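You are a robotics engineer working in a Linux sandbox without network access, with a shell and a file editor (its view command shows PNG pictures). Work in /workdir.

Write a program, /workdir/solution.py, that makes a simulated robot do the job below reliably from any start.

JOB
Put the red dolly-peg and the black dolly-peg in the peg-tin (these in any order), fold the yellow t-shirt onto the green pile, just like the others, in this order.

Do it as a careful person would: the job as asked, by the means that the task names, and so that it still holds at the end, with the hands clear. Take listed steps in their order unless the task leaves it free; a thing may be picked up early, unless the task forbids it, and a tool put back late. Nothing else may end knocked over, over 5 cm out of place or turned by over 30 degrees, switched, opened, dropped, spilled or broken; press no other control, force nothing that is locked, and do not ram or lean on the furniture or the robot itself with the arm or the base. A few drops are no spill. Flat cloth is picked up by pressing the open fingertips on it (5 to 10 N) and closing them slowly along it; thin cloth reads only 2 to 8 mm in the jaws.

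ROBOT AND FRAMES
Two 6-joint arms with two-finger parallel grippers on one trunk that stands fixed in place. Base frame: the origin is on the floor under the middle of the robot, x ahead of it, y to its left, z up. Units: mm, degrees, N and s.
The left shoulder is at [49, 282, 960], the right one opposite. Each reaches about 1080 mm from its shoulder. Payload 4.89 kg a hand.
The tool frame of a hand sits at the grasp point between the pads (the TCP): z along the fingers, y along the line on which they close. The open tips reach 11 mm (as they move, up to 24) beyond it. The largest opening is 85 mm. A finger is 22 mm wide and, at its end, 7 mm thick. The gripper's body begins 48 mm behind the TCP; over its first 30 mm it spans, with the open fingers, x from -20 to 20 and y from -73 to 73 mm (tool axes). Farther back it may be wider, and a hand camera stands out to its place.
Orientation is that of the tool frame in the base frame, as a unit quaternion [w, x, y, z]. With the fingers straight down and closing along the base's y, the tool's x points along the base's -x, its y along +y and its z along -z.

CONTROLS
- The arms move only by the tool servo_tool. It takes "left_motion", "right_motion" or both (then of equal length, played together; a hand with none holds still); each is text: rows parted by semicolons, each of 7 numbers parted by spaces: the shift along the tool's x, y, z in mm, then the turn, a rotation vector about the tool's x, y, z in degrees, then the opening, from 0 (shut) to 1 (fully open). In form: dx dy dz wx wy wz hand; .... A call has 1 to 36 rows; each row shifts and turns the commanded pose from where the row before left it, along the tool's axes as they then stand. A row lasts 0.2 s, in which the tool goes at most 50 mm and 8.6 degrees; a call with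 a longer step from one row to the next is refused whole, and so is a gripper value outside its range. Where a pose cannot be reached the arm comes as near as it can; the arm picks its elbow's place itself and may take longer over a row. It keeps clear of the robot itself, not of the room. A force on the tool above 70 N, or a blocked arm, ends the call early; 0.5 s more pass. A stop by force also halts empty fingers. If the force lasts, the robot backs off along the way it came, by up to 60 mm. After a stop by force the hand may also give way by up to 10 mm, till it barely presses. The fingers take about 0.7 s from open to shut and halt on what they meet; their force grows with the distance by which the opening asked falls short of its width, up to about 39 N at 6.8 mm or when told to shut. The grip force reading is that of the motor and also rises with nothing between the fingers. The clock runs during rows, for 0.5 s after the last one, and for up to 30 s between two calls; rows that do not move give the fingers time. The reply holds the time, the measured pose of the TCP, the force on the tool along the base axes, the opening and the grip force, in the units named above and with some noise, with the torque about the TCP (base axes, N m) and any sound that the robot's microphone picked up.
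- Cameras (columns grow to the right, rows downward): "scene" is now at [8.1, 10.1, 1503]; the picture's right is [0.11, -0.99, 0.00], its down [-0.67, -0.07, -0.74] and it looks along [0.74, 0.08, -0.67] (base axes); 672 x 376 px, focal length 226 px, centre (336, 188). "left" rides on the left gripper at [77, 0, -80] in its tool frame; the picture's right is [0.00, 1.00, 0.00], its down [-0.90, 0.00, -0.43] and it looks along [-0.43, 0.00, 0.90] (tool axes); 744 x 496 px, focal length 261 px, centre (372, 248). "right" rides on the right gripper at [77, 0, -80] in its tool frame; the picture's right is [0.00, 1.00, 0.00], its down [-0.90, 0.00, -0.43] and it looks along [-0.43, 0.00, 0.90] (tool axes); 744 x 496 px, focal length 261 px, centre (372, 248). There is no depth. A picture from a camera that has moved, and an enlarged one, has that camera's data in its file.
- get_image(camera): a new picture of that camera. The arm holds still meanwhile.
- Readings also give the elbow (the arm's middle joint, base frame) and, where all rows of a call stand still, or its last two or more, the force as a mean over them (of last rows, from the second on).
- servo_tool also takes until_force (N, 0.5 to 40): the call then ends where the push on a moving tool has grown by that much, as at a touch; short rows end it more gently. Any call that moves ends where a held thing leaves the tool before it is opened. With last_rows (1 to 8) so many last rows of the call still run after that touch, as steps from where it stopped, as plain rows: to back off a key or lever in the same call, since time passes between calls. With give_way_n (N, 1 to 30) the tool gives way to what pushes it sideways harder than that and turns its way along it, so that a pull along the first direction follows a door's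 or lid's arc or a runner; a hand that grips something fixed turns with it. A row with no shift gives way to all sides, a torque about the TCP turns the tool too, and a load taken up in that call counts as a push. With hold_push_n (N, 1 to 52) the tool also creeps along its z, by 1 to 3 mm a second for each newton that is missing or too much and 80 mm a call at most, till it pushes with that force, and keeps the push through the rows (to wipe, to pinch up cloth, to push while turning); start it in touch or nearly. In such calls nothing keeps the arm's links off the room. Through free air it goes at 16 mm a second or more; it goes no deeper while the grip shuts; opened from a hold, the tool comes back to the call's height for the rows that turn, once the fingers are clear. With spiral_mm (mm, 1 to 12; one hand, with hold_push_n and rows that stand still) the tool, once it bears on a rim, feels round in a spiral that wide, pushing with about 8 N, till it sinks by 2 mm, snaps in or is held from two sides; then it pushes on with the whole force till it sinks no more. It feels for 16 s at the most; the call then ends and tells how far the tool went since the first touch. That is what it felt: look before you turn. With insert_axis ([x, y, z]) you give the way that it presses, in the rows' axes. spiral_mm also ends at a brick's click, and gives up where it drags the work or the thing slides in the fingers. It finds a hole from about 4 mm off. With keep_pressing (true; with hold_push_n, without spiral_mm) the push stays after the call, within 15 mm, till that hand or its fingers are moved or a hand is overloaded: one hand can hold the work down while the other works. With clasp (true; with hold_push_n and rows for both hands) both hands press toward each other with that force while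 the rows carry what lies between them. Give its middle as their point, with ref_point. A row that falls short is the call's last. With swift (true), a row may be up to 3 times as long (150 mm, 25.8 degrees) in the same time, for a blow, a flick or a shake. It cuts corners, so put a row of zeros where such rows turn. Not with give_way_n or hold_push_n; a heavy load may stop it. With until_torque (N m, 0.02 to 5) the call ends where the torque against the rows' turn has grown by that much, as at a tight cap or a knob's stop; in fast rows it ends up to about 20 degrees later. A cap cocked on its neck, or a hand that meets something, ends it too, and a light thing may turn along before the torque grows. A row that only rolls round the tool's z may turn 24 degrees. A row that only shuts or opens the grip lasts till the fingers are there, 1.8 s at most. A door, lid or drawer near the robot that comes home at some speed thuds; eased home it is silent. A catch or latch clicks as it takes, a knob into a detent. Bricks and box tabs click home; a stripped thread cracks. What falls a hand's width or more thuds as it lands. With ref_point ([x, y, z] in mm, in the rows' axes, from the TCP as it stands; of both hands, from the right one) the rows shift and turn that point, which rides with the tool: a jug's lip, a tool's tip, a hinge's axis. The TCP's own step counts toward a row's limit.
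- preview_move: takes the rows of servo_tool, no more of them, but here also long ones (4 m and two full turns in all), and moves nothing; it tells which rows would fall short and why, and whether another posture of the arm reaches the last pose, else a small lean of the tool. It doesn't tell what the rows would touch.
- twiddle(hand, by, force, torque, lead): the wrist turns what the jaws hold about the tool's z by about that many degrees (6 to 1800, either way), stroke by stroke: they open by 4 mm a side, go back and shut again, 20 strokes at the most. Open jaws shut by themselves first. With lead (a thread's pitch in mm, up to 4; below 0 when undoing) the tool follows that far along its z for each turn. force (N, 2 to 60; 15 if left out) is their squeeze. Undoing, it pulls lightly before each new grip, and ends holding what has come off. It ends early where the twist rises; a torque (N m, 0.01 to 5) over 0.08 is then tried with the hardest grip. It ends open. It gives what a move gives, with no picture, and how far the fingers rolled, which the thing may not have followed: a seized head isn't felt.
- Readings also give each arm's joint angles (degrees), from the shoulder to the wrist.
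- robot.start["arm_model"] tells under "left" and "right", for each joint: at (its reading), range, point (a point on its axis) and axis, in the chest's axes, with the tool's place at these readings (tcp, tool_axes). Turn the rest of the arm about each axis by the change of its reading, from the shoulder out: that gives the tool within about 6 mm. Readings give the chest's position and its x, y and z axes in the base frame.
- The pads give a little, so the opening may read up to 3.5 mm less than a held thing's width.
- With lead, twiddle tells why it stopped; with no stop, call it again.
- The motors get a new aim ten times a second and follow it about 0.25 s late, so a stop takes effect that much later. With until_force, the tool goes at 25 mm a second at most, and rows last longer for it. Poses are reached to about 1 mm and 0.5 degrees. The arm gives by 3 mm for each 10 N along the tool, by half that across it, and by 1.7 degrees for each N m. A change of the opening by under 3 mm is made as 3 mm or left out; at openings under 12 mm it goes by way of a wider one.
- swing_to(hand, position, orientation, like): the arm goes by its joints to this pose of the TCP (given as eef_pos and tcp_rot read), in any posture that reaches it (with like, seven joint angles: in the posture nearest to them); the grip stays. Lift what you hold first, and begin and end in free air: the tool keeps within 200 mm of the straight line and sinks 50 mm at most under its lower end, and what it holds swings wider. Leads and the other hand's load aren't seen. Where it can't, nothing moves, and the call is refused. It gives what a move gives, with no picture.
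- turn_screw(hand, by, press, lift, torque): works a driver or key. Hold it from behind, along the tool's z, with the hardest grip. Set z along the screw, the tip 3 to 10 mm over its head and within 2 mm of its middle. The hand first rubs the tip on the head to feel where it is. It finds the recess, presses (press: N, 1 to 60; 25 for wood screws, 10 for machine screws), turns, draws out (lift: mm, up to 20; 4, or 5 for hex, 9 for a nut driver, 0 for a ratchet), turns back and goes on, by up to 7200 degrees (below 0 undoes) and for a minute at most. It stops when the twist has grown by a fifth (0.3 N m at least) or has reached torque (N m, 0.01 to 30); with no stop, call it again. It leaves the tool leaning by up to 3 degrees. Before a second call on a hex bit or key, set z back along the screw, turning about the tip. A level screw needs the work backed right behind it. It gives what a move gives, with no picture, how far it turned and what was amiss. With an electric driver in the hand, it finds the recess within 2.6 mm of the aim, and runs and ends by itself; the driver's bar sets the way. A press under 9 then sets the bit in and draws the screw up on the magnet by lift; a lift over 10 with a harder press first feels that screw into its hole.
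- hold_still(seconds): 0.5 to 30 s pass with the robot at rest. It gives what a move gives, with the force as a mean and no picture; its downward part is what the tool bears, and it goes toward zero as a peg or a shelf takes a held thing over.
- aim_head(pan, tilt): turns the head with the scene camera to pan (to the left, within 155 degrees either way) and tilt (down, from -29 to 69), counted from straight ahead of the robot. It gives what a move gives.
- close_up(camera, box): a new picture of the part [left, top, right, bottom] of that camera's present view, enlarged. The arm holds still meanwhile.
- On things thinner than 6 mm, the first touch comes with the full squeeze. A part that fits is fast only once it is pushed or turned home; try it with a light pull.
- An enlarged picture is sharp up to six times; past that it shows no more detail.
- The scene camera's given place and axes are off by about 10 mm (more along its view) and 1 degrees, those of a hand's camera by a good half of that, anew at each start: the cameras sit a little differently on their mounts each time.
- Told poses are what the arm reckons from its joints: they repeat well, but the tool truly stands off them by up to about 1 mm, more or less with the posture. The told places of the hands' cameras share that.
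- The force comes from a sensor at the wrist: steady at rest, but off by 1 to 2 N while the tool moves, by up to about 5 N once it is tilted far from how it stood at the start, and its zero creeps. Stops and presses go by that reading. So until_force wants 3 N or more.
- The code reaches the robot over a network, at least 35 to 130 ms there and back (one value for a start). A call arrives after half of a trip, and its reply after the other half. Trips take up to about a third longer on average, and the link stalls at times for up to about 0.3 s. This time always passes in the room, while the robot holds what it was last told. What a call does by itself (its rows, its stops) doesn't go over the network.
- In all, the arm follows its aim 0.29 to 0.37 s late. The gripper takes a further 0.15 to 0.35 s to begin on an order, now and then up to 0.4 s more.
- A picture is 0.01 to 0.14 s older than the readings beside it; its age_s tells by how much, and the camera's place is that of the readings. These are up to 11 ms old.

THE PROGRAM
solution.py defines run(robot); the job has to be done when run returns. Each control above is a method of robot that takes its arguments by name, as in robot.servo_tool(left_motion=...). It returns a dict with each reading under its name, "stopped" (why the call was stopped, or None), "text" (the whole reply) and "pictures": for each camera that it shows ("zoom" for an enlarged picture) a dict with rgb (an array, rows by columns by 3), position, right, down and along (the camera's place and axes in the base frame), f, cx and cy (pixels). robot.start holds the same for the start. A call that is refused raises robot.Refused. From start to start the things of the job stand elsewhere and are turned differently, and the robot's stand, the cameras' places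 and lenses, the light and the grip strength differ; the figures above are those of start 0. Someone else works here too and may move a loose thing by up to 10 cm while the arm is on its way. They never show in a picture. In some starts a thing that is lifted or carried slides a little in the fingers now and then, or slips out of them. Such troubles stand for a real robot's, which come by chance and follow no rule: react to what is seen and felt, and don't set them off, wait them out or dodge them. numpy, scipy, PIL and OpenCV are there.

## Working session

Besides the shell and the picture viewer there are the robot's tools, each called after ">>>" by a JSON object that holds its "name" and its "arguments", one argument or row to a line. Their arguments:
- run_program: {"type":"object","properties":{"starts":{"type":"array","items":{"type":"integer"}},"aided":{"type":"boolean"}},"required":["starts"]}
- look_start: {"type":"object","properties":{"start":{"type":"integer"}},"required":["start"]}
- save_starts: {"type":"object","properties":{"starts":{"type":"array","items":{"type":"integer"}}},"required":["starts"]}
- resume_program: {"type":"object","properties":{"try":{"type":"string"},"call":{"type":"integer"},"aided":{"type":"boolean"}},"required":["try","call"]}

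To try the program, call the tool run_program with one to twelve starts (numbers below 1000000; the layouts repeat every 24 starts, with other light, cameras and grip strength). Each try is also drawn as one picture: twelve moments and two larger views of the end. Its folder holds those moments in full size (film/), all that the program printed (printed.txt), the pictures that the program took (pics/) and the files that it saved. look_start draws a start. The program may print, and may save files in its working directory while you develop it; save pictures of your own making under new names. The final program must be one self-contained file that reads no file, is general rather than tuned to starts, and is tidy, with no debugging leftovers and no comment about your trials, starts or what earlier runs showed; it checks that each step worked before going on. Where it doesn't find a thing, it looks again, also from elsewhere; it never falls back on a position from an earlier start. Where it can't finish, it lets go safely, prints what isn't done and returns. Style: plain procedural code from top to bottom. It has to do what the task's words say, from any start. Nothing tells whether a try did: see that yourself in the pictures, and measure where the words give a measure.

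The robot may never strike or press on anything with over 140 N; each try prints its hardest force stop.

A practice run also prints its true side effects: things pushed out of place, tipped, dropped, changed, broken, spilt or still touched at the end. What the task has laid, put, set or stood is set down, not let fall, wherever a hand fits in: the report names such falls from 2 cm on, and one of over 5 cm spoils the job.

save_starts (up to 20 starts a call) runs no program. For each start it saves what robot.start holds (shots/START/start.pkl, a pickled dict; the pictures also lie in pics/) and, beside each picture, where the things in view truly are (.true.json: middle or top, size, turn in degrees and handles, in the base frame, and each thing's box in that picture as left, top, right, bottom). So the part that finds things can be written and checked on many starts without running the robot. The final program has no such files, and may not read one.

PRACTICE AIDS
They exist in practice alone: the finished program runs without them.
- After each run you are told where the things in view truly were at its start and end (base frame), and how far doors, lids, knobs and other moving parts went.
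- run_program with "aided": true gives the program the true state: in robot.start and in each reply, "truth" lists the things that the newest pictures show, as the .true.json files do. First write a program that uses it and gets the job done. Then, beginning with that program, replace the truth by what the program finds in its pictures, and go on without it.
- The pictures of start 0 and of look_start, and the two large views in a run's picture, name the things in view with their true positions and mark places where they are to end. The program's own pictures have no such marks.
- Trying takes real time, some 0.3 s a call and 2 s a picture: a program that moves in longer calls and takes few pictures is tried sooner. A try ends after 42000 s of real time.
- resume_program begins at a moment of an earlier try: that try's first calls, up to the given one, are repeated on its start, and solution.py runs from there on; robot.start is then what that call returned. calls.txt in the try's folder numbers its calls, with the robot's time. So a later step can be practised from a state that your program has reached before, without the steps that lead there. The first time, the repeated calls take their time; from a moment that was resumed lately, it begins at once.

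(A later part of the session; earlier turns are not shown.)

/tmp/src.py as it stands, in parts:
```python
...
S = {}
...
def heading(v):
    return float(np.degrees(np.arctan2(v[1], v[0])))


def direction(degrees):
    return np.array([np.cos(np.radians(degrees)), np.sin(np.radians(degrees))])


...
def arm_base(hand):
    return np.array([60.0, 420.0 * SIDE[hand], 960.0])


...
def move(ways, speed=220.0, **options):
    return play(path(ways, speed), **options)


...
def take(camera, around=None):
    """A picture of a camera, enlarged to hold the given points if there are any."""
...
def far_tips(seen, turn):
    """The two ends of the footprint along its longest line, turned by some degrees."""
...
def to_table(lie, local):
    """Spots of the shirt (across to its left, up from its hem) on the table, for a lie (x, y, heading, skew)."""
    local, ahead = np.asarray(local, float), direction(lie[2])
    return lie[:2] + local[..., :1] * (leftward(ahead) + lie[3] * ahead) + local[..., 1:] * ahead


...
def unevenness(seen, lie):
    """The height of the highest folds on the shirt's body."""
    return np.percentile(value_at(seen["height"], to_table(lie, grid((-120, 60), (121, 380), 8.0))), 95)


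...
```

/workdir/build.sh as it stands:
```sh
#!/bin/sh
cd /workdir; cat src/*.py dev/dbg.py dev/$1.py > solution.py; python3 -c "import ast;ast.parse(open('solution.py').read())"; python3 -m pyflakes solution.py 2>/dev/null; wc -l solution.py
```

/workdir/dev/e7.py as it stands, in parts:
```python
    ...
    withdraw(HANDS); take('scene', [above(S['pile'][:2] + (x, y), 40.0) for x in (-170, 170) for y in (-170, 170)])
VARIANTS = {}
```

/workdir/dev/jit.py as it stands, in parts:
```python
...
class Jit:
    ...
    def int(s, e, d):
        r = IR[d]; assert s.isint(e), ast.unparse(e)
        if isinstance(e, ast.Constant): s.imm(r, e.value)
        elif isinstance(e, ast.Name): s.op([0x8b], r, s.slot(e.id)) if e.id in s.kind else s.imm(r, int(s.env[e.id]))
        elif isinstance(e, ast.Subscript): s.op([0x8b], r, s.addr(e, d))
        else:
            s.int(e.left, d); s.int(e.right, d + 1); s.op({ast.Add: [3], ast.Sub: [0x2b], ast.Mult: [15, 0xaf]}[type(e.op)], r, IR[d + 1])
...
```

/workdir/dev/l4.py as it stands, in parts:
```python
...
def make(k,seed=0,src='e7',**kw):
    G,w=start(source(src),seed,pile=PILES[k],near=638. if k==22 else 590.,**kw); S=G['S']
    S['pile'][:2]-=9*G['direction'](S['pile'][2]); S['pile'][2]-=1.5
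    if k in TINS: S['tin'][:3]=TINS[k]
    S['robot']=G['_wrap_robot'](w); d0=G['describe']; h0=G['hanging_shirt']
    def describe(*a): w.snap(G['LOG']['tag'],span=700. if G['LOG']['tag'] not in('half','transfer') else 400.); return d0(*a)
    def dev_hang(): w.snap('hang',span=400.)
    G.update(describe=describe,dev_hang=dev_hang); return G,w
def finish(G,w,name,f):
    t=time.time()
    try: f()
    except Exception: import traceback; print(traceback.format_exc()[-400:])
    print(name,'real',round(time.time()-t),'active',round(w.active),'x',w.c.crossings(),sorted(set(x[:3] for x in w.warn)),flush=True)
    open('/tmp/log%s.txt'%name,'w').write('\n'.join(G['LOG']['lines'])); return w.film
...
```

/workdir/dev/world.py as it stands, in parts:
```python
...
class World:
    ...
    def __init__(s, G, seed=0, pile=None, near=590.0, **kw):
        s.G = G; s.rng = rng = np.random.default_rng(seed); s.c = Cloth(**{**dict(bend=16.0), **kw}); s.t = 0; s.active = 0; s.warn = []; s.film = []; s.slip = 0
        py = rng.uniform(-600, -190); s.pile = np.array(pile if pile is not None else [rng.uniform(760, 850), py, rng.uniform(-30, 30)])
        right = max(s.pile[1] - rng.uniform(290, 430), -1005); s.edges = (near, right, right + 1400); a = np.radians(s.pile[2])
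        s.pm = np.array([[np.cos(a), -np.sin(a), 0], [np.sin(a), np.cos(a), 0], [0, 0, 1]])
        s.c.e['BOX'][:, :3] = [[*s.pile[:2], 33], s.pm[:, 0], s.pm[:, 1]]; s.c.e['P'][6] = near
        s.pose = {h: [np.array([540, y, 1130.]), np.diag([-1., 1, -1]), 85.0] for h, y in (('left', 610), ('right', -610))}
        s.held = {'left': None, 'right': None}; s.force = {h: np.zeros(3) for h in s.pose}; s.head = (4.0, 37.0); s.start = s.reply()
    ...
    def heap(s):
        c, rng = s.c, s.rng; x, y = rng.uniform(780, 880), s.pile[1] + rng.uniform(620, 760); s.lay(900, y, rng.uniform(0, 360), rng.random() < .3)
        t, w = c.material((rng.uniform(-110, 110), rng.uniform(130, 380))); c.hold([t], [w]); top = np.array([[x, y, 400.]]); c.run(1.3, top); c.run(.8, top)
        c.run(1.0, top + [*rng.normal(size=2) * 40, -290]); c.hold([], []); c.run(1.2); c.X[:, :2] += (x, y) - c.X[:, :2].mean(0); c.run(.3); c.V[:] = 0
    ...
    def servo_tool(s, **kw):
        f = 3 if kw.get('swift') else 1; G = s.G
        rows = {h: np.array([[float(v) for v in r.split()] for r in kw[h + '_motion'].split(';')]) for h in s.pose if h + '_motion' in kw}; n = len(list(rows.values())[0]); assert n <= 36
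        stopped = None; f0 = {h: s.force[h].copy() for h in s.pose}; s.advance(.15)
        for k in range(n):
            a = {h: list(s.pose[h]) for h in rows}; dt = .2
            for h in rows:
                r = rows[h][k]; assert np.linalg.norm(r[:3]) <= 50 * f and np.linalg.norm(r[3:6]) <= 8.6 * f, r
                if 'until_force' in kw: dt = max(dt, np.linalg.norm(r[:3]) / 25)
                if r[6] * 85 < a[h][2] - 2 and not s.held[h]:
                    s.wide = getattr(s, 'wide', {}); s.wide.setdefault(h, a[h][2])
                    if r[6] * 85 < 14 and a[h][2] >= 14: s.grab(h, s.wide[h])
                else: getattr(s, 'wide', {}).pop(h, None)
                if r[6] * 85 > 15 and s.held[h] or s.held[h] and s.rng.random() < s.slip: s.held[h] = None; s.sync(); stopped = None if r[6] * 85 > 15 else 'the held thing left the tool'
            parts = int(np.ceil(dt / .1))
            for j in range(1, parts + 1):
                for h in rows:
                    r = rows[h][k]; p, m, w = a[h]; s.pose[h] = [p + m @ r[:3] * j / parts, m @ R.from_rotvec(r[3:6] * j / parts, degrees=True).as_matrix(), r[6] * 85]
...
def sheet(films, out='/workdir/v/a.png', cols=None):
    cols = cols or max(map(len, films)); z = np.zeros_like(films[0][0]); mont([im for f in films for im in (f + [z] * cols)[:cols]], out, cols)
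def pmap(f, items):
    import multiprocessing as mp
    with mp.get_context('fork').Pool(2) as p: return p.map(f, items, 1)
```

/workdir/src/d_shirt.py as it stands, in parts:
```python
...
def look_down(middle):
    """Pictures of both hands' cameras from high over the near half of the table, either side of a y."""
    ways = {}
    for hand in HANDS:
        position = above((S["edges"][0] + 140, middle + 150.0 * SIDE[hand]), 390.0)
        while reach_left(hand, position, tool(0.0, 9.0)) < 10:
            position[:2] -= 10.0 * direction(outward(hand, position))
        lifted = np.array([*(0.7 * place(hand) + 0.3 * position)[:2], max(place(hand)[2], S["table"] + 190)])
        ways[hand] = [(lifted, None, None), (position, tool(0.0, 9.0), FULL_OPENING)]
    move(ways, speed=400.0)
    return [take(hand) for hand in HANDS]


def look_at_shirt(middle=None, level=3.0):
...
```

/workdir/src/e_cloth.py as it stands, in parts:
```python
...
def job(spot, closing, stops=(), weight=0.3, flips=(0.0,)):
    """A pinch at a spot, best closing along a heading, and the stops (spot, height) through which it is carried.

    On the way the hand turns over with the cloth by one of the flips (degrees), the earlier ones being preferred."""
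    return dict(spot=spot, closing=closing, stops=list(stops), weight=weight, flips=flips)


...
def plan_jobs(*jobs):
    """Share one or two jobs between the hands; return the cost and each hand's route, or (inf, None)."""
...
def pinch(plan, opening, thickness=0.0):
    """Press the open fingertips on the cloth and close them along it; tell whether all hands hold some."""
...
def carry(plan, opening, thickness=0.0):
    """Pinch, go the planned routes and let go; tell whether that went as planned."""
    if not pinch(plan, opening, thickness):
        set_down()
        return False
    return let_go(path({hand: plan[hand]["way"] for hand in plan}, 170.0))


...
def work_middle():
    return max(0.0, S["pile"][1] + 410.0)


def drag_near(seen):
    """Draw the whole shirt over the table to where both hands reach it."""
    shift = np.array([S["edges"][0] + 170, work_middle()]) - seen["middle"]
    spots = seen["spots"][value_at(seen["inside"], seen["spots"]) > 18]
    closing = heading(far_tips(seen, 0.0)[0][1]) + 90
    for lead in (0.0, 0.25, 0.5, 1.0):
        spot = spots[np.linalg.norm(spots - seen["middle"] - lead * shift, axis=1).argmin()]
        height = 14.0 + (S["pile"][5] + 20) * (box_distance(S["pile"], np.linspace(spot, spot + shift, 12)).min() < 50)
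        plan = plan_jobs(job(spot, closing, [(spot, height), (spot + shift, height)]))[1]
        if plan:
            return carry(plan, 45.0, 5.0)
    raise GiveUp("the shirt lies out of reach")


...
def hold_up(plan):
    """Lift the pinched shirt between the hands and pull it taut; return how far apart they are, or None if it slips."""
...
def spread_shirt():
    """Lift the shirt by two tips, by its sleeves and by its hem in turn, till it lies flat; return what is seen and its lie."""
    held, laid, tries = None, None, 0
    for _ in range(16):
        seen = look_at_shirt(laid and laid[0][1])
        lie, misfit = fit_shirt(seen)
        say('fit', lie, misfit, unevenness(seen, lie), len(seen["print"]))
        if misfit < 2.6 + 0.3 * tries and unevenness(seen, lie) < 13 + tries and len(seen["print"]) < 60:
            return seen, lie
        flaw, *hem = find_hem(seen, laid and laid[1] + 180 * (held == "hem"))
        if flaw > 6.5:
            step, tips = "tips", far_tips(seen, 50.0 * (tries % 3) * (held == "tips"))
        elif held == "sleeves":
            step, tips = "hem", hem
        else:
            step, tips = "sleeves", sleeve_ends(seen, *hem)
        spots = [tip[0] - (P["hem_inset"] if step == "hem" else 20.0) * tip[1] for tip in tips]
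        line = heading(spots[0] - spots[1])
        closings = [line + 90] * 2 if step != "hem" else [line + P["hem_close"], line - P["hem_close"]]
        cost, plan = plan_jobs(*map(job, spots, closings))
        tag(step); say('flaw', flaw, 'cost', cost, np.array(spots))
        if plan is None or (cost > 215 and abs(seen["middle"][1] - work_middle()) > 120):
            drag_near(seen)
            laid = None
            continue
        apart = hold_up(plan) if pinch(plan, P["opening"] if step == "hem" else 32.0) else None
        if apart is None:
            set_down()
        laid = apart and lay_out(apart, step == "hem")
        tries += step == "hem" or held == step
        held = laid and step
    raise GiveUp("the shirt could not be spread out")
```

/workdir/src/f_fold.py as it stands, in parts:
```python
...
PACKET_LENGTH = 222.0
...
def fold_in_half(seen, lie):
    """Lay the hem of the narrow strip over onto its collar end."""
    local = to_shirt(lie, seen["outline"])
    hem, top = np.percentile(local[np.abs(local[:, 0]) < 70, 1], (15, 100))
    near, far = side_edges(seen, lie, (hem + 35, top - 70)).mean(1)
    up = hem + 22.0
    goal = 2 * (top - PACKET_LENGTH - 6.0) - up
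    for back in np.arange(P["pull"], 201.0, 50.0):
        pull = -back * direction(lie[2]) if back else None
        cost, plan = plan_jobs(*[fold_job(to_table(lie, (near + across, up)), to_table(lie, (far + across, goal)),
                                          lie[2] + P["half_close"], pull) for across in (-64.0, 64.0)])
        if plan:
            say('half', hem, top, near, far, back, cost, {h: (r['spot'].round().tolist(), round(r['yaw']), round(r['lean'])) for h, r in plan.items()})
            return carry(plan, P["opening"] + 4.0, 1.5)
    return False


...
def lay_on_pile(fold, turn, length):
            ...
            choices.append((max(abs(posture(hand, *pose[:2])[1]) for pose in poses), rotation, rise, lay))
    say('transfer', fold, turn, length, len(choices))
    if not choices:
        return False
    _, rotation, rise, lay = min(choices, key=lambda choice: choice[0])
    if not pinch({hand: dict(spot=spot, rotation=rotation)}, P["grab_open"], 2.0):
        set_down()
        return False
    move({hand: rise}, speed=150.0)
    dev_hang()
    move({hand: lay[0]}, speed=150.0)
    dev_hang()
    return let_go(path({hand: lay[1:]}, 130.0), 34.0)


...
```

View /workdir/v/a.png

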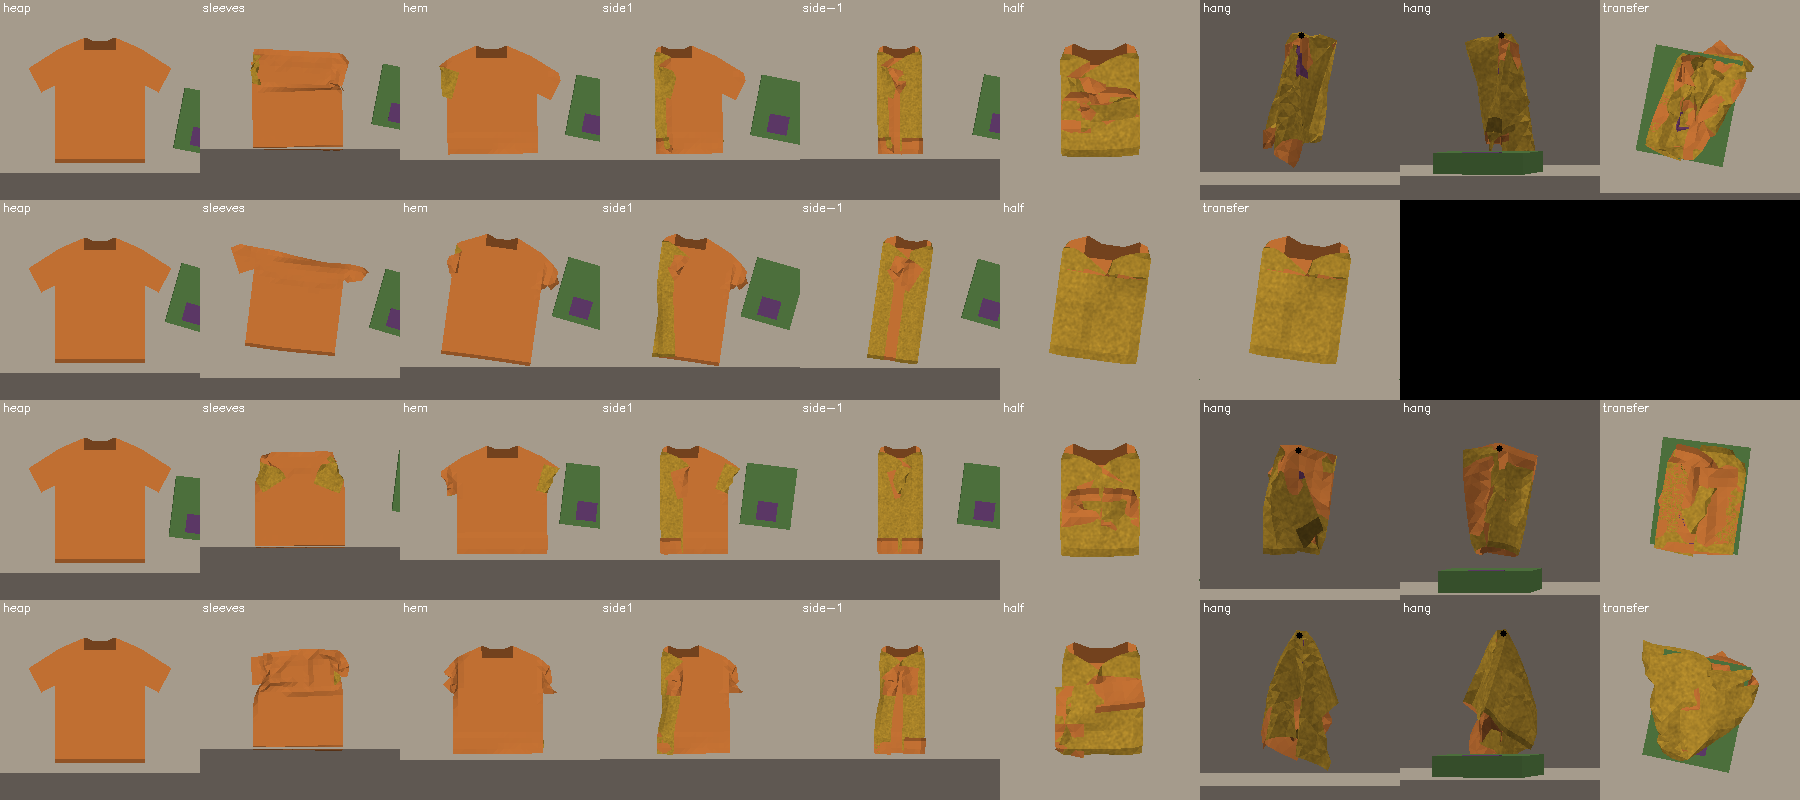

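```bash
cd /workdir && python3 - <<'E'
s=open('src/f_fold.py').read()
s=s.replace('''        pull = -back * direction(lie[2]) if back else None
''','''        pull = -back * direction(lie[2]) if back else None
        if np.linalg.norm(to_table(lie, (far, top - PACKET_LENGTH - back)) - arm_base("right")[:2]) > 885:
            continue
''')
s=s.replace("    move({hand: rise}, speed=150.0)\n","    take(hand)\n    move({hand: rise}, speed=150.0)\n")
open('src/f_fold.py','w').write(s)
s=open('src/e_cloth.py').read()
s=s.replace("carry(plan, 45.0, 5.0)","carry(plan, 45.0, 3.0)").replace("2.6 + 0.3 * tries and unevenness(seen, lie) < 13 + tries","2.0 + 0.8 * tries and unevenness(seen, lie) < 11 + 2 * tries")
open('src/e_cloth.py','w').write(s)
s=open('dev/e7.py').read()
s=s.replace("11000","8200").replace("VARIANTS = {}","""VARIANTS = {0: {},
 1: dict(hem_close=45., side_close=90., pull=150., grab_in=4.),
 5: dict(spread=True, flip=False, half_close=90., pull=150., grab_open=60., end_lean=20.),
 9: dict(hem_close=45., spread=True, opening=24., side_close=90., flip=False, grab_tilt=25.),
 12: dict(hem_close=0., opening=24., half_close=90., grab_in=4., grab_open=34., end_lean=65.),
 13: dict(hem_close=0., spread=True, side_close=90., pull=150., grab_in=8., grab_open=50., grab_tilt=35.),
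 20: dict(hem_close=45., opening=24., flip=False, lay_over=55.),
 22: dict(spread=True, opening=24., grab_in=20., lay_over=55.)}""")
open('dev/e7.py','w').write(s)
E
cat > dev/l5.py <<'E'
from l4 import *
def one(k):
    G,w=make(k,seed=k+1); G['P'].update(G['VARIANTS'].get(k,{})); w.heap()
    return finish(G,w,k,G['chain'])
if __name__=='__main__': sheet(pmap(one,[int(a) for a in sys.argv[1:]]),cols=12)
E
sed -i 's/s.c = Cloth(\*\*{\*\*dict(bend=16.0), \*\*kw})/s.c = Cloth(**{**dict(bend=16.0, damp=4.0), **kw})/' dev/world.py
timeout 570 python3 dev/l5.py 1 20 22 9 5 19 2>&1 | tail -20; grep -h "side \|half \|transfer \|lay " /tmp/log2[02].txt | sed 's/np.float64//' | cut -c1-170
```

```text
    raise GiveUp("the shirt could not be spread out")
GiveUp: the shirt could not be spread out

9 real 51 active 98 x 0 [('arms', '', 'sleeves')]
(most recent call last):
  File "/workdir/dev/l4.py", line 15, in finish
    try: f()
         ~^^
  File "/tmp/src.py", line 1455, in chain
    tag('heap'); seen, lie = spread_shirt(); LOG['data']['lie'] = lie
                             ~~~~~~~~~~~~^^
  File "/tmp/src.py", line 1276, in spread_shirt
    raise GiveUp("the shirt could not be spread out")
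GiveUp: the shirt could not be spread out

22 real 69 active 120 x 125 []
packet 393 145; final [470. -22.] -18 346 136
5 real 33 active 69 x 0 [('arms', '', 'hem')]
packet 421 253; final [482. -39.] -44 392 215
19 real 34 active 69 x 0 []
   lay (array([840.       , 148.4807362]), (0.0)) 287.1 201.6 False
   lay (array([870.       , 198.4807362]), (0.0)) 465.1 234.9 False
   lay (array([850.       , 188.4807362]), (-7.5)) 454.7 186.7 False
   lay (array([840.       , 198.4807362]), (-7.5)) 479.2 174.2 False
   lay (array([850.       , 198.4807362]), (-7.5)) 472.4 186.0 False
   lay (array([870.       , 138.4807362]), (0.0)) 265.2 238.6 False
   lay (array([880.       , 138.4807362]), (0.0)) 316.4 246.7 False
   side 1 174.5 {'left': ([912.0, 287.0], -16, 0), 'right': ([836.0, 1.0], -16, 0)}
   side -1 144.8 {'left': ([762.0, 323.0], -16, 0), 'right': ([620.0, 63.0], -16, 0)}
   transfer [877.7, 302.6] 254.1 396.3 0
   lay (array([838.        ,  81.09682409]), (0.0)) 297.6 150.0 False
   lay (array([838.        ,  81.09682409]), (0.0)) 365.2 150.0 False
   lay (array([838.        ,  81.09682409]), (0.0)) 286.3 150.0 False
   lay (array([858.        ,  81.09682409]), (-7.5)) 367.3 150.0 False
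   lay (array([858.        , 111.09682409]), (-7.5)) 433.7 150.0 False
   lay (array([918.        , 111.09682409]), (0.0)) 439.6 236.7 False
   lay (array([888.        , 131.09682409]), (0.0)) 456.5 206.0 False
   lay (array([868.        , 111.09682409]), (0.0)) 420.1 183.5 False
   lay (array([868.        , 151.09682409]), (0.0)) 503.6 185.1 False
   lay (array([888.        ,  71.09682409]), (0.0)) 279.7 200.4 False
```

View /workdir/v/a.png

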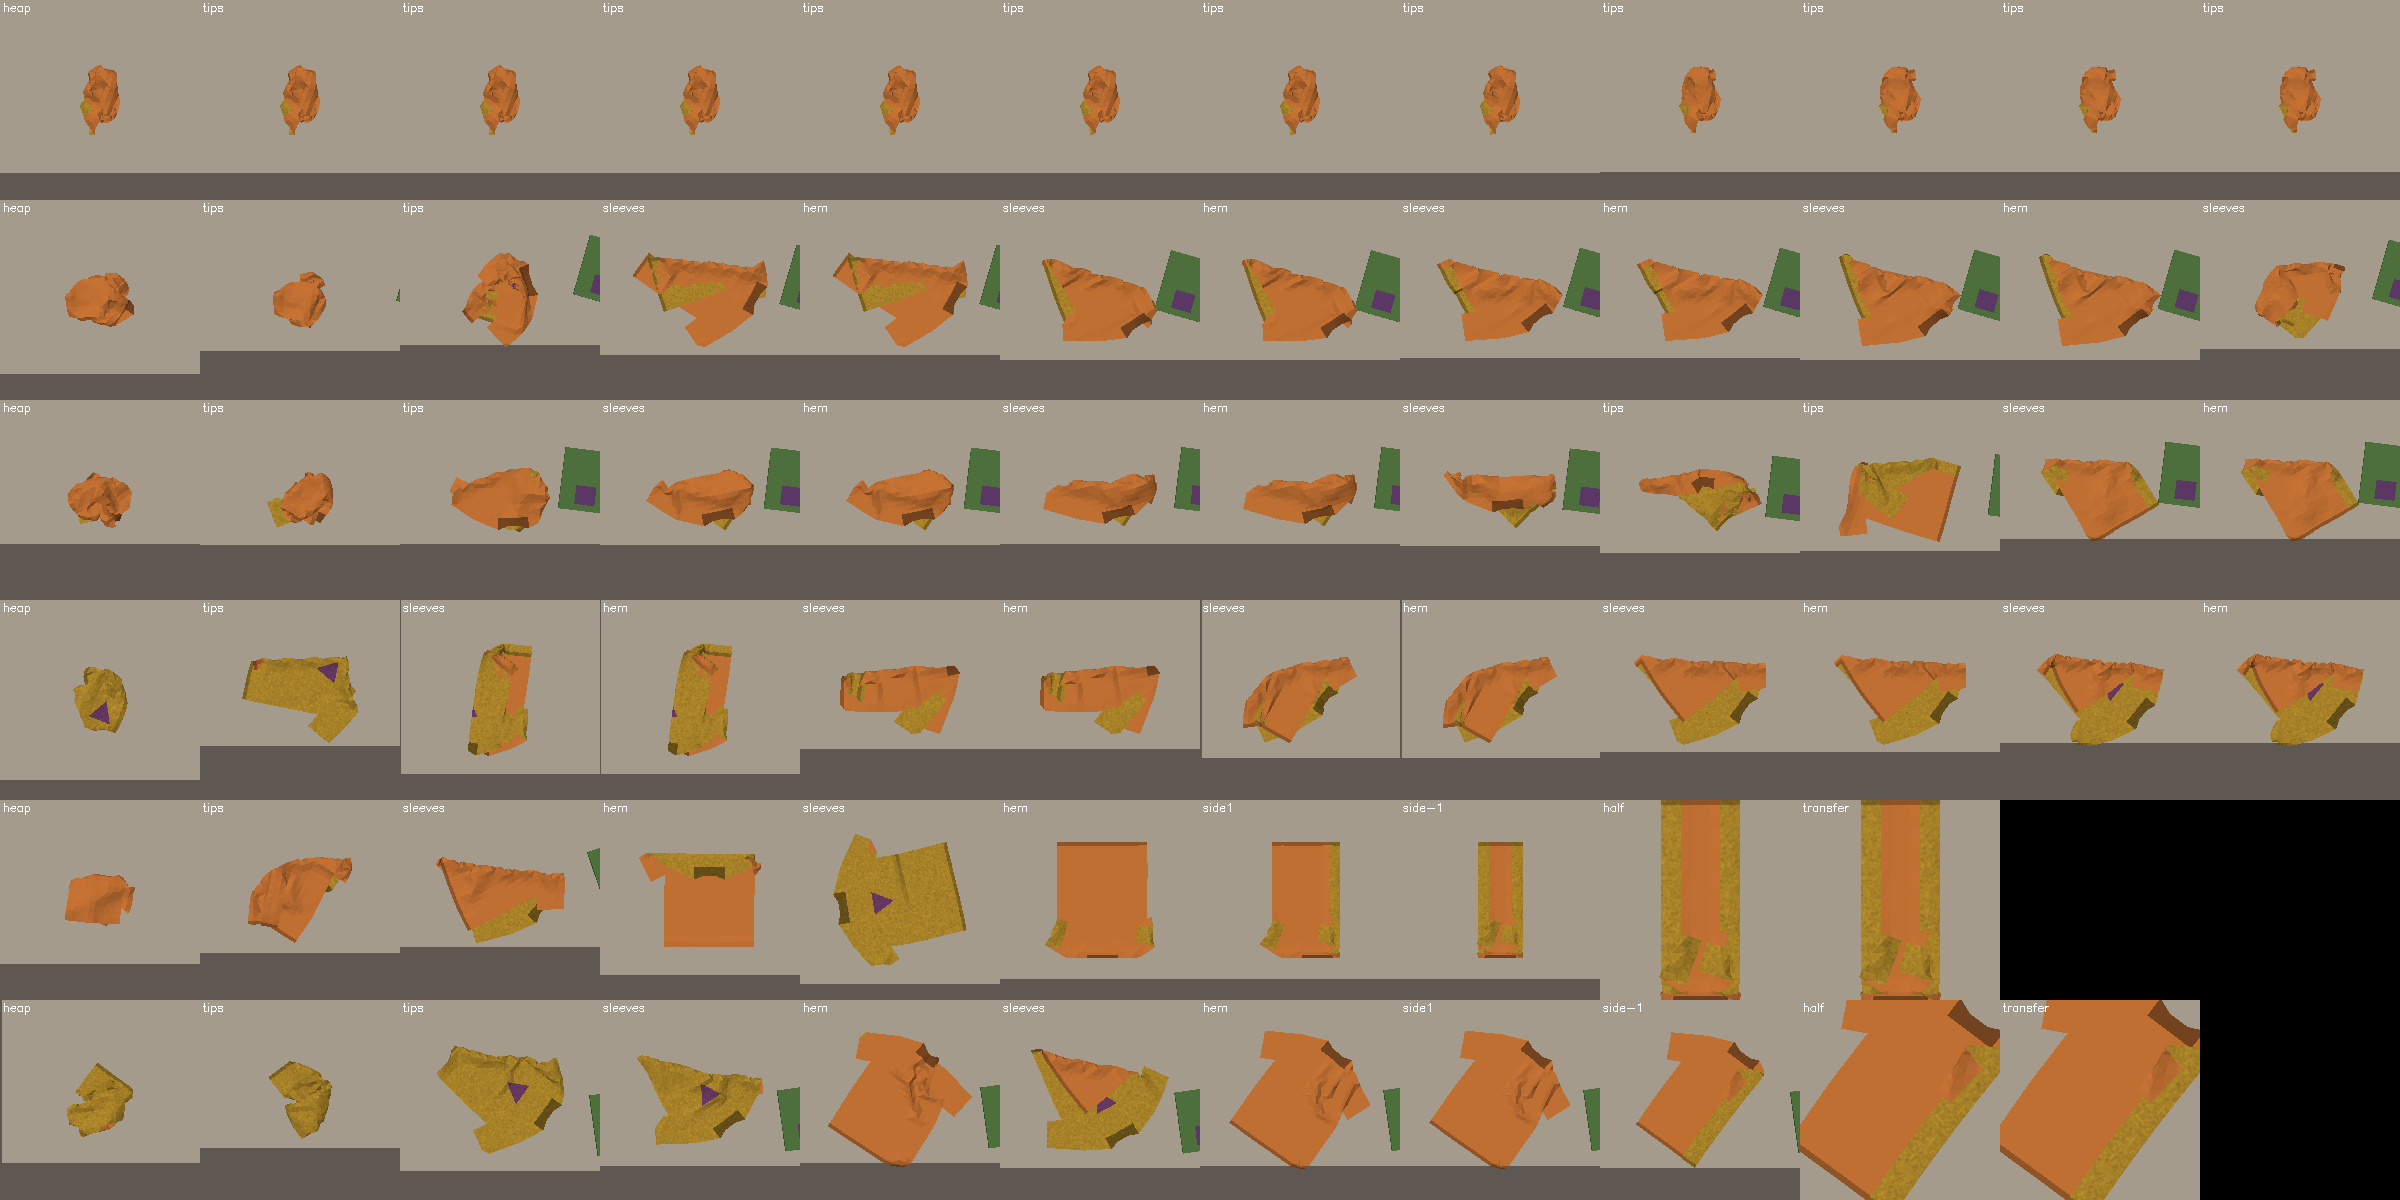

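```bash
cd /workdir && python3 - <<'E'
s=open('src/e_cloth.py').read()
old=s[s.index("        if plan is None or (cost > 215"):s.index("        apart = hold_up(plan)")]
new='''        astray = np.linalg.norm(seen["middle"] - (S["edges"][0] + 170, work_middle()))
        if (plan is None and astray > 70) or (cost > 215 and astray > 150):
            drag_near(seen)
            laid = None
            continue
        for turn in (30.0, -30.0, 60.0, -60.0, 90.0):
            if plan is None:
                step, spots = "tips", [tip[0] - 20.0 * tip[1] for tip in far_tips(seen, turn)]
                plan = plan_jobs(*[job(spot, heading(spots[0] - spots[1]) + 90) for spot in spots])[1]
'''
s=s.replace(old,new).replace("apart = hold_up(plan) if pinch(","apart = hold_up(plan) if plan and pinch(")
open('src/e_cloth.py','w').write(s)
s=open('dev/world.py').read()
s=s.replace("if r[6] * 85 < a[h][2] - 2 and not","if r[6] * 85 < a[h][2] - 1 and not")
open('dev/world.py','w').write(s)
E
timeout 500 python3 dev/l4.py 20 22 2>&1 | tail -4; grep -h "side \|half \|transfer \|lay " /tmp/log2[02].txt | sed 's/np.float64//' | cut -c1-170; ./build.sh e7
```

```text
packet 215 248; final [ 10. -83.] -6 213 177
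22 real 27 active 47 x 0 []
packet 215 154; final [  10. -117.] -10 221 155
20 real 33 active 53 x 66 []
   lay (array([990.       , 168.4807362]), (-7.5)) 501.1 332.3 False
   lay (array([640.       , 158.4807362]), (172.5)) 331.4 402.8 True
   side 1 213.1 {'right': ([666.0, 296.0], 82, 0), 'left': ([972.0, 312.0], 97, 0)}
   side -1 178.1 {'left': ([628.0, 22.0], -98, 0), 'right': ([926.0, -60.0], 82, 0)}
   half 21.5 429.9 -0.9 -1.6 100.0 159.9 {'right': ([644.0, 93.0], 82, -18), 'left': ([661.0, 219.0], 82, -19)}
   transfer [722.8, 148.7] 351.5 214.7 2
   lay (array([1038.        ,  171.09682409]), (-7.5)) 503.6 330.9 False
   lay (array([648.        ,  31.09682409]), (180.0)) 326.3 405.7 True
   side 1 195.0 {'right': ([660.0, 168.0], 90, 0), 'left': ([960.0, 228.0], -85, 2)}
   side -1 inf None
   half 16.5 430.5 -40.4 -56.6 0.0 157.7 {'right': ([662.0, -74.0], 90, -23), 'left': ([662.0, 54.0], -90, -17)}
   transfer [834.2, -5.3] -9.7 215.5 2
1478 solution.py
```

>>> {"name": "run_program", "arguments": {
  "starts": [0,1,5,9,12,13,20,22],
  "aided": true
}}

```text
start 0: the program ran to its end; ended at 251 s after 130 calls; force stops 0; side effects: none; picture: runs/009_start0/film.png
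truly, at the start (base frame, mm): red dolly-peg middle [729.0, 54.0, 748.0], turned 180.0 degrees; peg tin top [1048.0, -340.0, 744.0], turned -94.0 degrees; black dolly-peg middle [738.0, -31.0, 748.0], turned 94.0 degrees; yellow harvest t-shirt middle [835.0, 323.0, 766.0], its own corners (two of the hem, then the upper outer ends) [[850.0, 312.0, 741.0], [835.0, 377.0, 741.0], [825.0, 418.0, 745.0], [876.0, 233.0, 741.0]], the middle of its top edge [869.0, 433.0, 741.0], 24% lying open; folded harvest t-shirt middle [765.0, -362.0, 771.0], turned -101.0 degrees; folded harvest t-shirt middle [763.0, -362.0, 750.0], turned -104.0 degrees
truly, at the end (base frame, mm): red dolly-peg middle [1069.0, -347.0, 752.0], turned -93.0 degrees; peg tin top [1048.0, -340.0, 744.0], turned -94.0 degrees; black dolly-peg middle [1053.0, -349.0, 752.0], turned -93.0 degrees; yellow harvest t-shirt middle [771.0, -362.0, 801.0], its own corners (two of the hem, then the upper outer ends) [[837.0, -290.0, 794.0], [792.0, -418.0, 783.0], [885.0, -431.0, 754.0], [826.0, -326.0, 816.0]], the middle of its top edge [870.0, -408.0, 784.0], 26% lying open
packet 212 146; final [  -6. -102.] 2 256 173
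real 4605

start 1: the program ran to its end; ended at 244 s after 130 calls; force stops 0; side effects: none; picture: runs/009_start1/film.png
truly, at the start (base frame, mm): red dolly-peg middle [721.0, 0.0, 748.0], turned 8.0 degrees; peg tin top [1100.0, -369.0, 744.0], turned -96.0 degrees; black dolly-peg middle [698.0, -199.0, 748.0], turned -150.0 degrees; yellow harvest t-shirt middle [828.0, 282.0, 766.0], its own corners (two of the hem, then the upper outer ends) [[847.0, 281.0, 741.0], [797.0, 325.0, 741.0], [765.0, 353.0, 745.0], [913.0, 232.0, 741.0]], the middle of its top edge [792.0, 391.0, 741.0], 24% lying open; folded harvest t-shirt middle [785.0, -456.0, 771.0], turned -75.0 degrees; folded harvest t-shirt middle [784.0, -447.0, 750.0], turned -77.0 degrees
truly, at the end (base frame, mm): red dolly-peg middle [1125.0, -386.0, 752.0], turned -99.0 degrees; peg tin top [1095.0, -368.0, 744.0], turned -95.0 degrees; black dolly-peg middle [1110.0, -377.0, 752.0], turned -99.0 degrees; yellow harvest t-shirt middle [794.0, -462.0, 797.0], its own corners (two of the hem, then the upper outer ends) [[853.0, -404.0, 787.0], [883.0, -497.0, 790.0], [926.0, -471.0, 758.0], [817.0, -394.0, 796.0]], the middle of its top edge [854.0, -456.0, 787.0], 28% lying open
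packet 206 180; final [ -15. -101.] 1 232 177
real 4496

start 5: the program ran to its end; ended at 455 s after 213 calls; force stops 0; side effects: none; picture: runs/009_start5/film.png
truly, at the start (base frame, mm): red dolly-peg middle [873.0, -181.0, 748.0], turned 52.0 degrees; peg tin top [1092.0, -479.0, 744.0], turned -109.0 degrees; black dolly-peg middle [689.0, 97.0, 748.0], turned 12.0 degrees; yellow harvest t-shirt middle [763.0, 218.0, 766.0], its own corners (two of the hem, then the upper outer ends) [[776.0, 205.0, 741.0], [767.0, 271.0, 741.0], [761.0, 313.0, 745.0], [795.0, 125.0, 741.0]], the middle of its top edge [807.0, 324.0, 741.0], 24% lying open; folded harvest t-shirt middle [849.0, -488.0, 771.0], turned -71.0 degrees; folded harvest t-shirt middle [847.0, -482.0, 750.0], turned -74.0 degrees
truly, at the end (base frame, mm): red dolly-peg middle [1110.0, -503.0, 752.0], turned 60.0 degrees; peg tin top [1092.0, -479.0, 744.0], turned -109.0 degrees; black dolly-peg middle [1098.0, -470.0, 752.0], turned 62.0 degrees; yellow harvest t-shirt middle [788.0, -41.0, 751.0], its own corners (two of the hem, then the upper outer ends) [[939.0, 116.0, 760.0], [1000.0, -16.0, 748.0], [736.0, -106.0, 756.0], [691.0, -81.0, 785.0]], the middle of its top edge [618.0, -113.0, 741.0], 41% lying open
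packet 409 143; final [396. -50.] 8 313 134
real 8186

start 9: the program ran to its end; ended at 414 s after 201 calls; force stops 0; side effects: none; picture: runs/009_start9/film.png
truly, at the start (base frame, mm): red dolly-peg middle [680.0, -178.0, 748.0], turned 165.0 degrees; peg tin top [1058.0, -562.0, 744.0], turned -74.0 degrees; black dolly-peg middle [800.0, -306.0, 748.0], turned 20.0 degrees; yellow harvest t-shirt middle [769.0, 73.0, 766.0], its own corners (two of the hem, then the upper outer ends) [[784.0, 61.0, 741.0], [769.0, 126.0, 741.0], [759.0, 167.0, 745.0], [810.0, -17.0, 741.0]], the middle of its top edge [803.0, 182.0, 741.0], 24% lying open
truly, at the end (base frame, mm): red dolly-peg middle [1070.0, -546.0, 752.0], turned -50.0 degrees; peg tin top [1058.0, -562.0, 744.0], turned -74.0 degrees; black dolly-peg middle [1072.0, -579.0, 752.0], turned 132.0 degrees; yellow harvest t-shirt middle [846.0, -704.0, 795.0], its own corners (two of the hem, then the upper outer ends) [[906.0, -669.0, 795.0], [860.0, -759.0, 786.0], [927.0, -815.0, 751.0], [950.0, -611.0, 746.0]], the middle of its top edge [940.0, -743.0, 771.0], 33% lying open
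packet 217 190; final [  -4. -101.] 4 264 201
real 7602

start 12: the program ran to its end; ended at 321 s after 171 calls; force stops 0; side effects: none; picture: runs/009_start12/film.png
truly, at the start (base frame, mm): red dolly-peg middle [891.0, 74.0, 748.0], turned -39.0 degrees; peg tin top [1106.0, -352.0, 744.0], turned -68.0 degrees; black dolly-peg middle [784.0, 13.0, 748.0], turned 32.0 degrees; yellow harvest t-shirt middle [869.0, 300.0, 766.0], its own corners (two of the hem, then the upper outer ends) [[886.0, 292.0, 741.0], [857.0, 352.0, 741.0], [838.0, 390.0, 745.0], [929.0, 222.0, 741.0]], the middle of its top edge [878.0, 415.0, 741.0], 24% lying open; folded harvest t-shirt middle [825.0, -400.0, 771.0], turned -72.0 degrees
truly, at the end (base frame, mm): red dolly-peg middle [1117.0, -327.0, 752.0], turned 121.0 degrees; peg tin top [1101.0, -353.0, 744.0], turned -67.0 degrees; black dolly-peg middle [1105.0, -341.0, 752.0], turned -58.0 degrees; yellow harvest t-shirt middle [835.0, -397.0, 799.0], its own corners (two of the hem, then the upper outer ends) [[866.0, -330.0, 785.0], [910.0, -448.0, 783.0], [901.0, -421.0, 789.0], [926.0, -307.0, 777.0]], the middle of its top edge [923.0, -348.0, 783.0], 30% lying open
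packet 210 159; final [  11. -104.] -10 254 193
real 5439

start 13: the program ran to its end; ended at 225 s after 122 calls; force stops 0; side effects: none; picture: runs/009_start13/film.png
truly, at the start (base frame, mm): red dolly-peg middle [662.0, -170.0, 748.0], turned -148.0 degrees; peg tin top [1038.0, -514.0, 744.0], turned -127.0 degrees; black dolly-peg middle [728.0, -332.0, 748.0], turned 177.0 degrees; yellow harvest t-shirt middle [834.0, 125.0, 766.0], its own corners (two of the hem, then the upper outer ends) [[848.0, 112.0, 741.0], [840.0, 178.0, 741.0], [834.0, 220.0, 745.0], [866.0, 31.0, 741.0]], the middle of its top edge [880.0, 231.0, 741.0], 24% lying open; folded harvest t-shirt middle [785.0, -525.0, 771.0], turned -67.0 degrees; folded harvest t-shirt middle [782.0, -523.0, 750.0], turned -70.0 degrees
truly, at the end (base frame, mm): red dolly-peg middle [1041.0, -533.0, 752.0], turned -143.0 degrees; peg tin top [1038.0, -514.0, 744.0], turned -127.0 degrees; black dolly-peg middle [1034.0, -517.0, 752.0], turned 38.0 degrees; yellow harvest t-shirt middle [804.0, -509.0, 801.0], its own corners (two of the hem, then the upper outer ends) [[834.0, -469.0, 788.0], [857.0, -522.0, 784.0], [933.0, -540.0, 763.0], [851.0, -402.0, 756.0]], the middle of its top edge [897.0, -489.0, 782.0], 27% lying open; folded harvest t-shirt middle [785.0, -525.0, 771.0], turned -67.0 degrees
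packet 208 183; final [  5. -82.] 0 228 175
real 3863

start 20: the program ran to its end; ended at 434 s after 201 calls; force stops 0; side effects: pw tee is still touched; picture: runs/009_start20/film.png
truly, at the start (base frame, mm): red dolly-peg middle [713.0, 171.0, 748.0], turned 180.0 degrees; black dolly-peg middle [671.0, 297.0, 748.0], turned 160.0 degrees; yellow harvest t-shirt middle [786.0, 458.0, 766.0], its own corners (two of the hem, then the upper outer ends) [[804.0, 458.0, 741.0], [753.0, 500.0, 741.0], [719.0, 526.0, 745.0], [873.0, 412.0, 741.0]], the middle of its top edge [745.0, 566.0, 741.0], 24% lying open; folded harvest t-shirt middle [846.0, -184.0, 771.0], turned -106.0 degrees; folded harvest t-shirt middle [844.0, -181.0, 750.0], turned -109.0 degrees
truly, at the end (base frame, mm): red dolly-peg middle [1097.0, -269.0, 752.0], turned -102.0 degrees; peg tin top [1069.0, -255.0, 744.0], turned -92.0 degrees; black dolly-peg middle [1078.0, -262.0, 752.0], turned -102.0 degrees; yellow harvest t-shirt middle [776.0, 254.0, 756.0], its own corners (two of the hem, then the upper outer ends) [[749.0, 309.0, 741.0], [851.0, 148.0, 742.0], [853.0, 294.0, 741.0], [689.0, 219.0, 757.0]], the middle of its top edge [754.0, 219.0, 774.0], 30% lying open; folded harvest t-shirt middle [844.0, -181.0, 750.0], turned -109.0 degrees; folded harvest t-shirt middle [846.0, -184.0, 771.0], turned -106.0 degrees
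play({hand: [(*S["aim"][hand][:2], opening)] for hand, opening in openings.items()})
  File "solution.py", line 161, in play
    reply = note(S["robot"].servo_tool(**texts, **swift, **options))
                 ~~~~~~~~~~~~~~~~~~~~~^^^^^^^^^^^^^^^^^^^^^^^^^^^^^
  File "solution.py", line 1412, in call
    if time.time() - LOG['t0'] > LOG['limit']: raise TimeoutError('dev time limit')
                                               ^^^^^^^^^^^^^^^^^^^^^^^^^^^^^^^^^^^^
TimeoutError: dev time limit

real 8244

start 22: the program ran to its end; ended at 379 s after 191 calls; force stops 0; side effects: none; picture: runs/009_start22/film.png
truly, at the start (base frame, mm): red dolly-peg middle [847.0, 186.0, 748.0], turned 1.0 degrees; peg tin top [1074.0, -191.0, 744.0], turned -95.0 degrees; black dolly-peg middle [707.0, 216.0, 748.0], turned 19.0 degrees; yellow harvest t-shirt middle [848.0, 424.0, 766.0], its own corners (two of the hem, then the upper outer ends) [[864.0, 414.0, 741.0], [840.0, 476.0, 741.0], [825.0, 516.0, 745.0], [900.0, 340.0, 741.0]], the middle of its top edge [867.0, 537.0, 741.0], 24% lying open
truly, at the end (base frame, mm): red dolly-peg middle [1097.0, -218.0, 752.0], turned -110.0 degrees; peg tin top [1074.0, -191.0, 744.0], turned -95.0 degrees; black dolly-peg middle [1084.0, -204.0, 752.0], turned -110.0 degrees; yellow harvest t-shirt middle [960.0, -240.0, 798.0], its own corners (two of the hem, then the upper outer ends) [[808.0, -218.0, 783.0], [925.0, -250.0, 797.0], [1048.0, -173.0, 749.0], [1059.0, -245.0, 829.0]], the middle of its top edge [968.0, -138.0, 747.0], 29% lying open
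packet 281 159; final [-14. -81.] 5 326 142
real 5311
```

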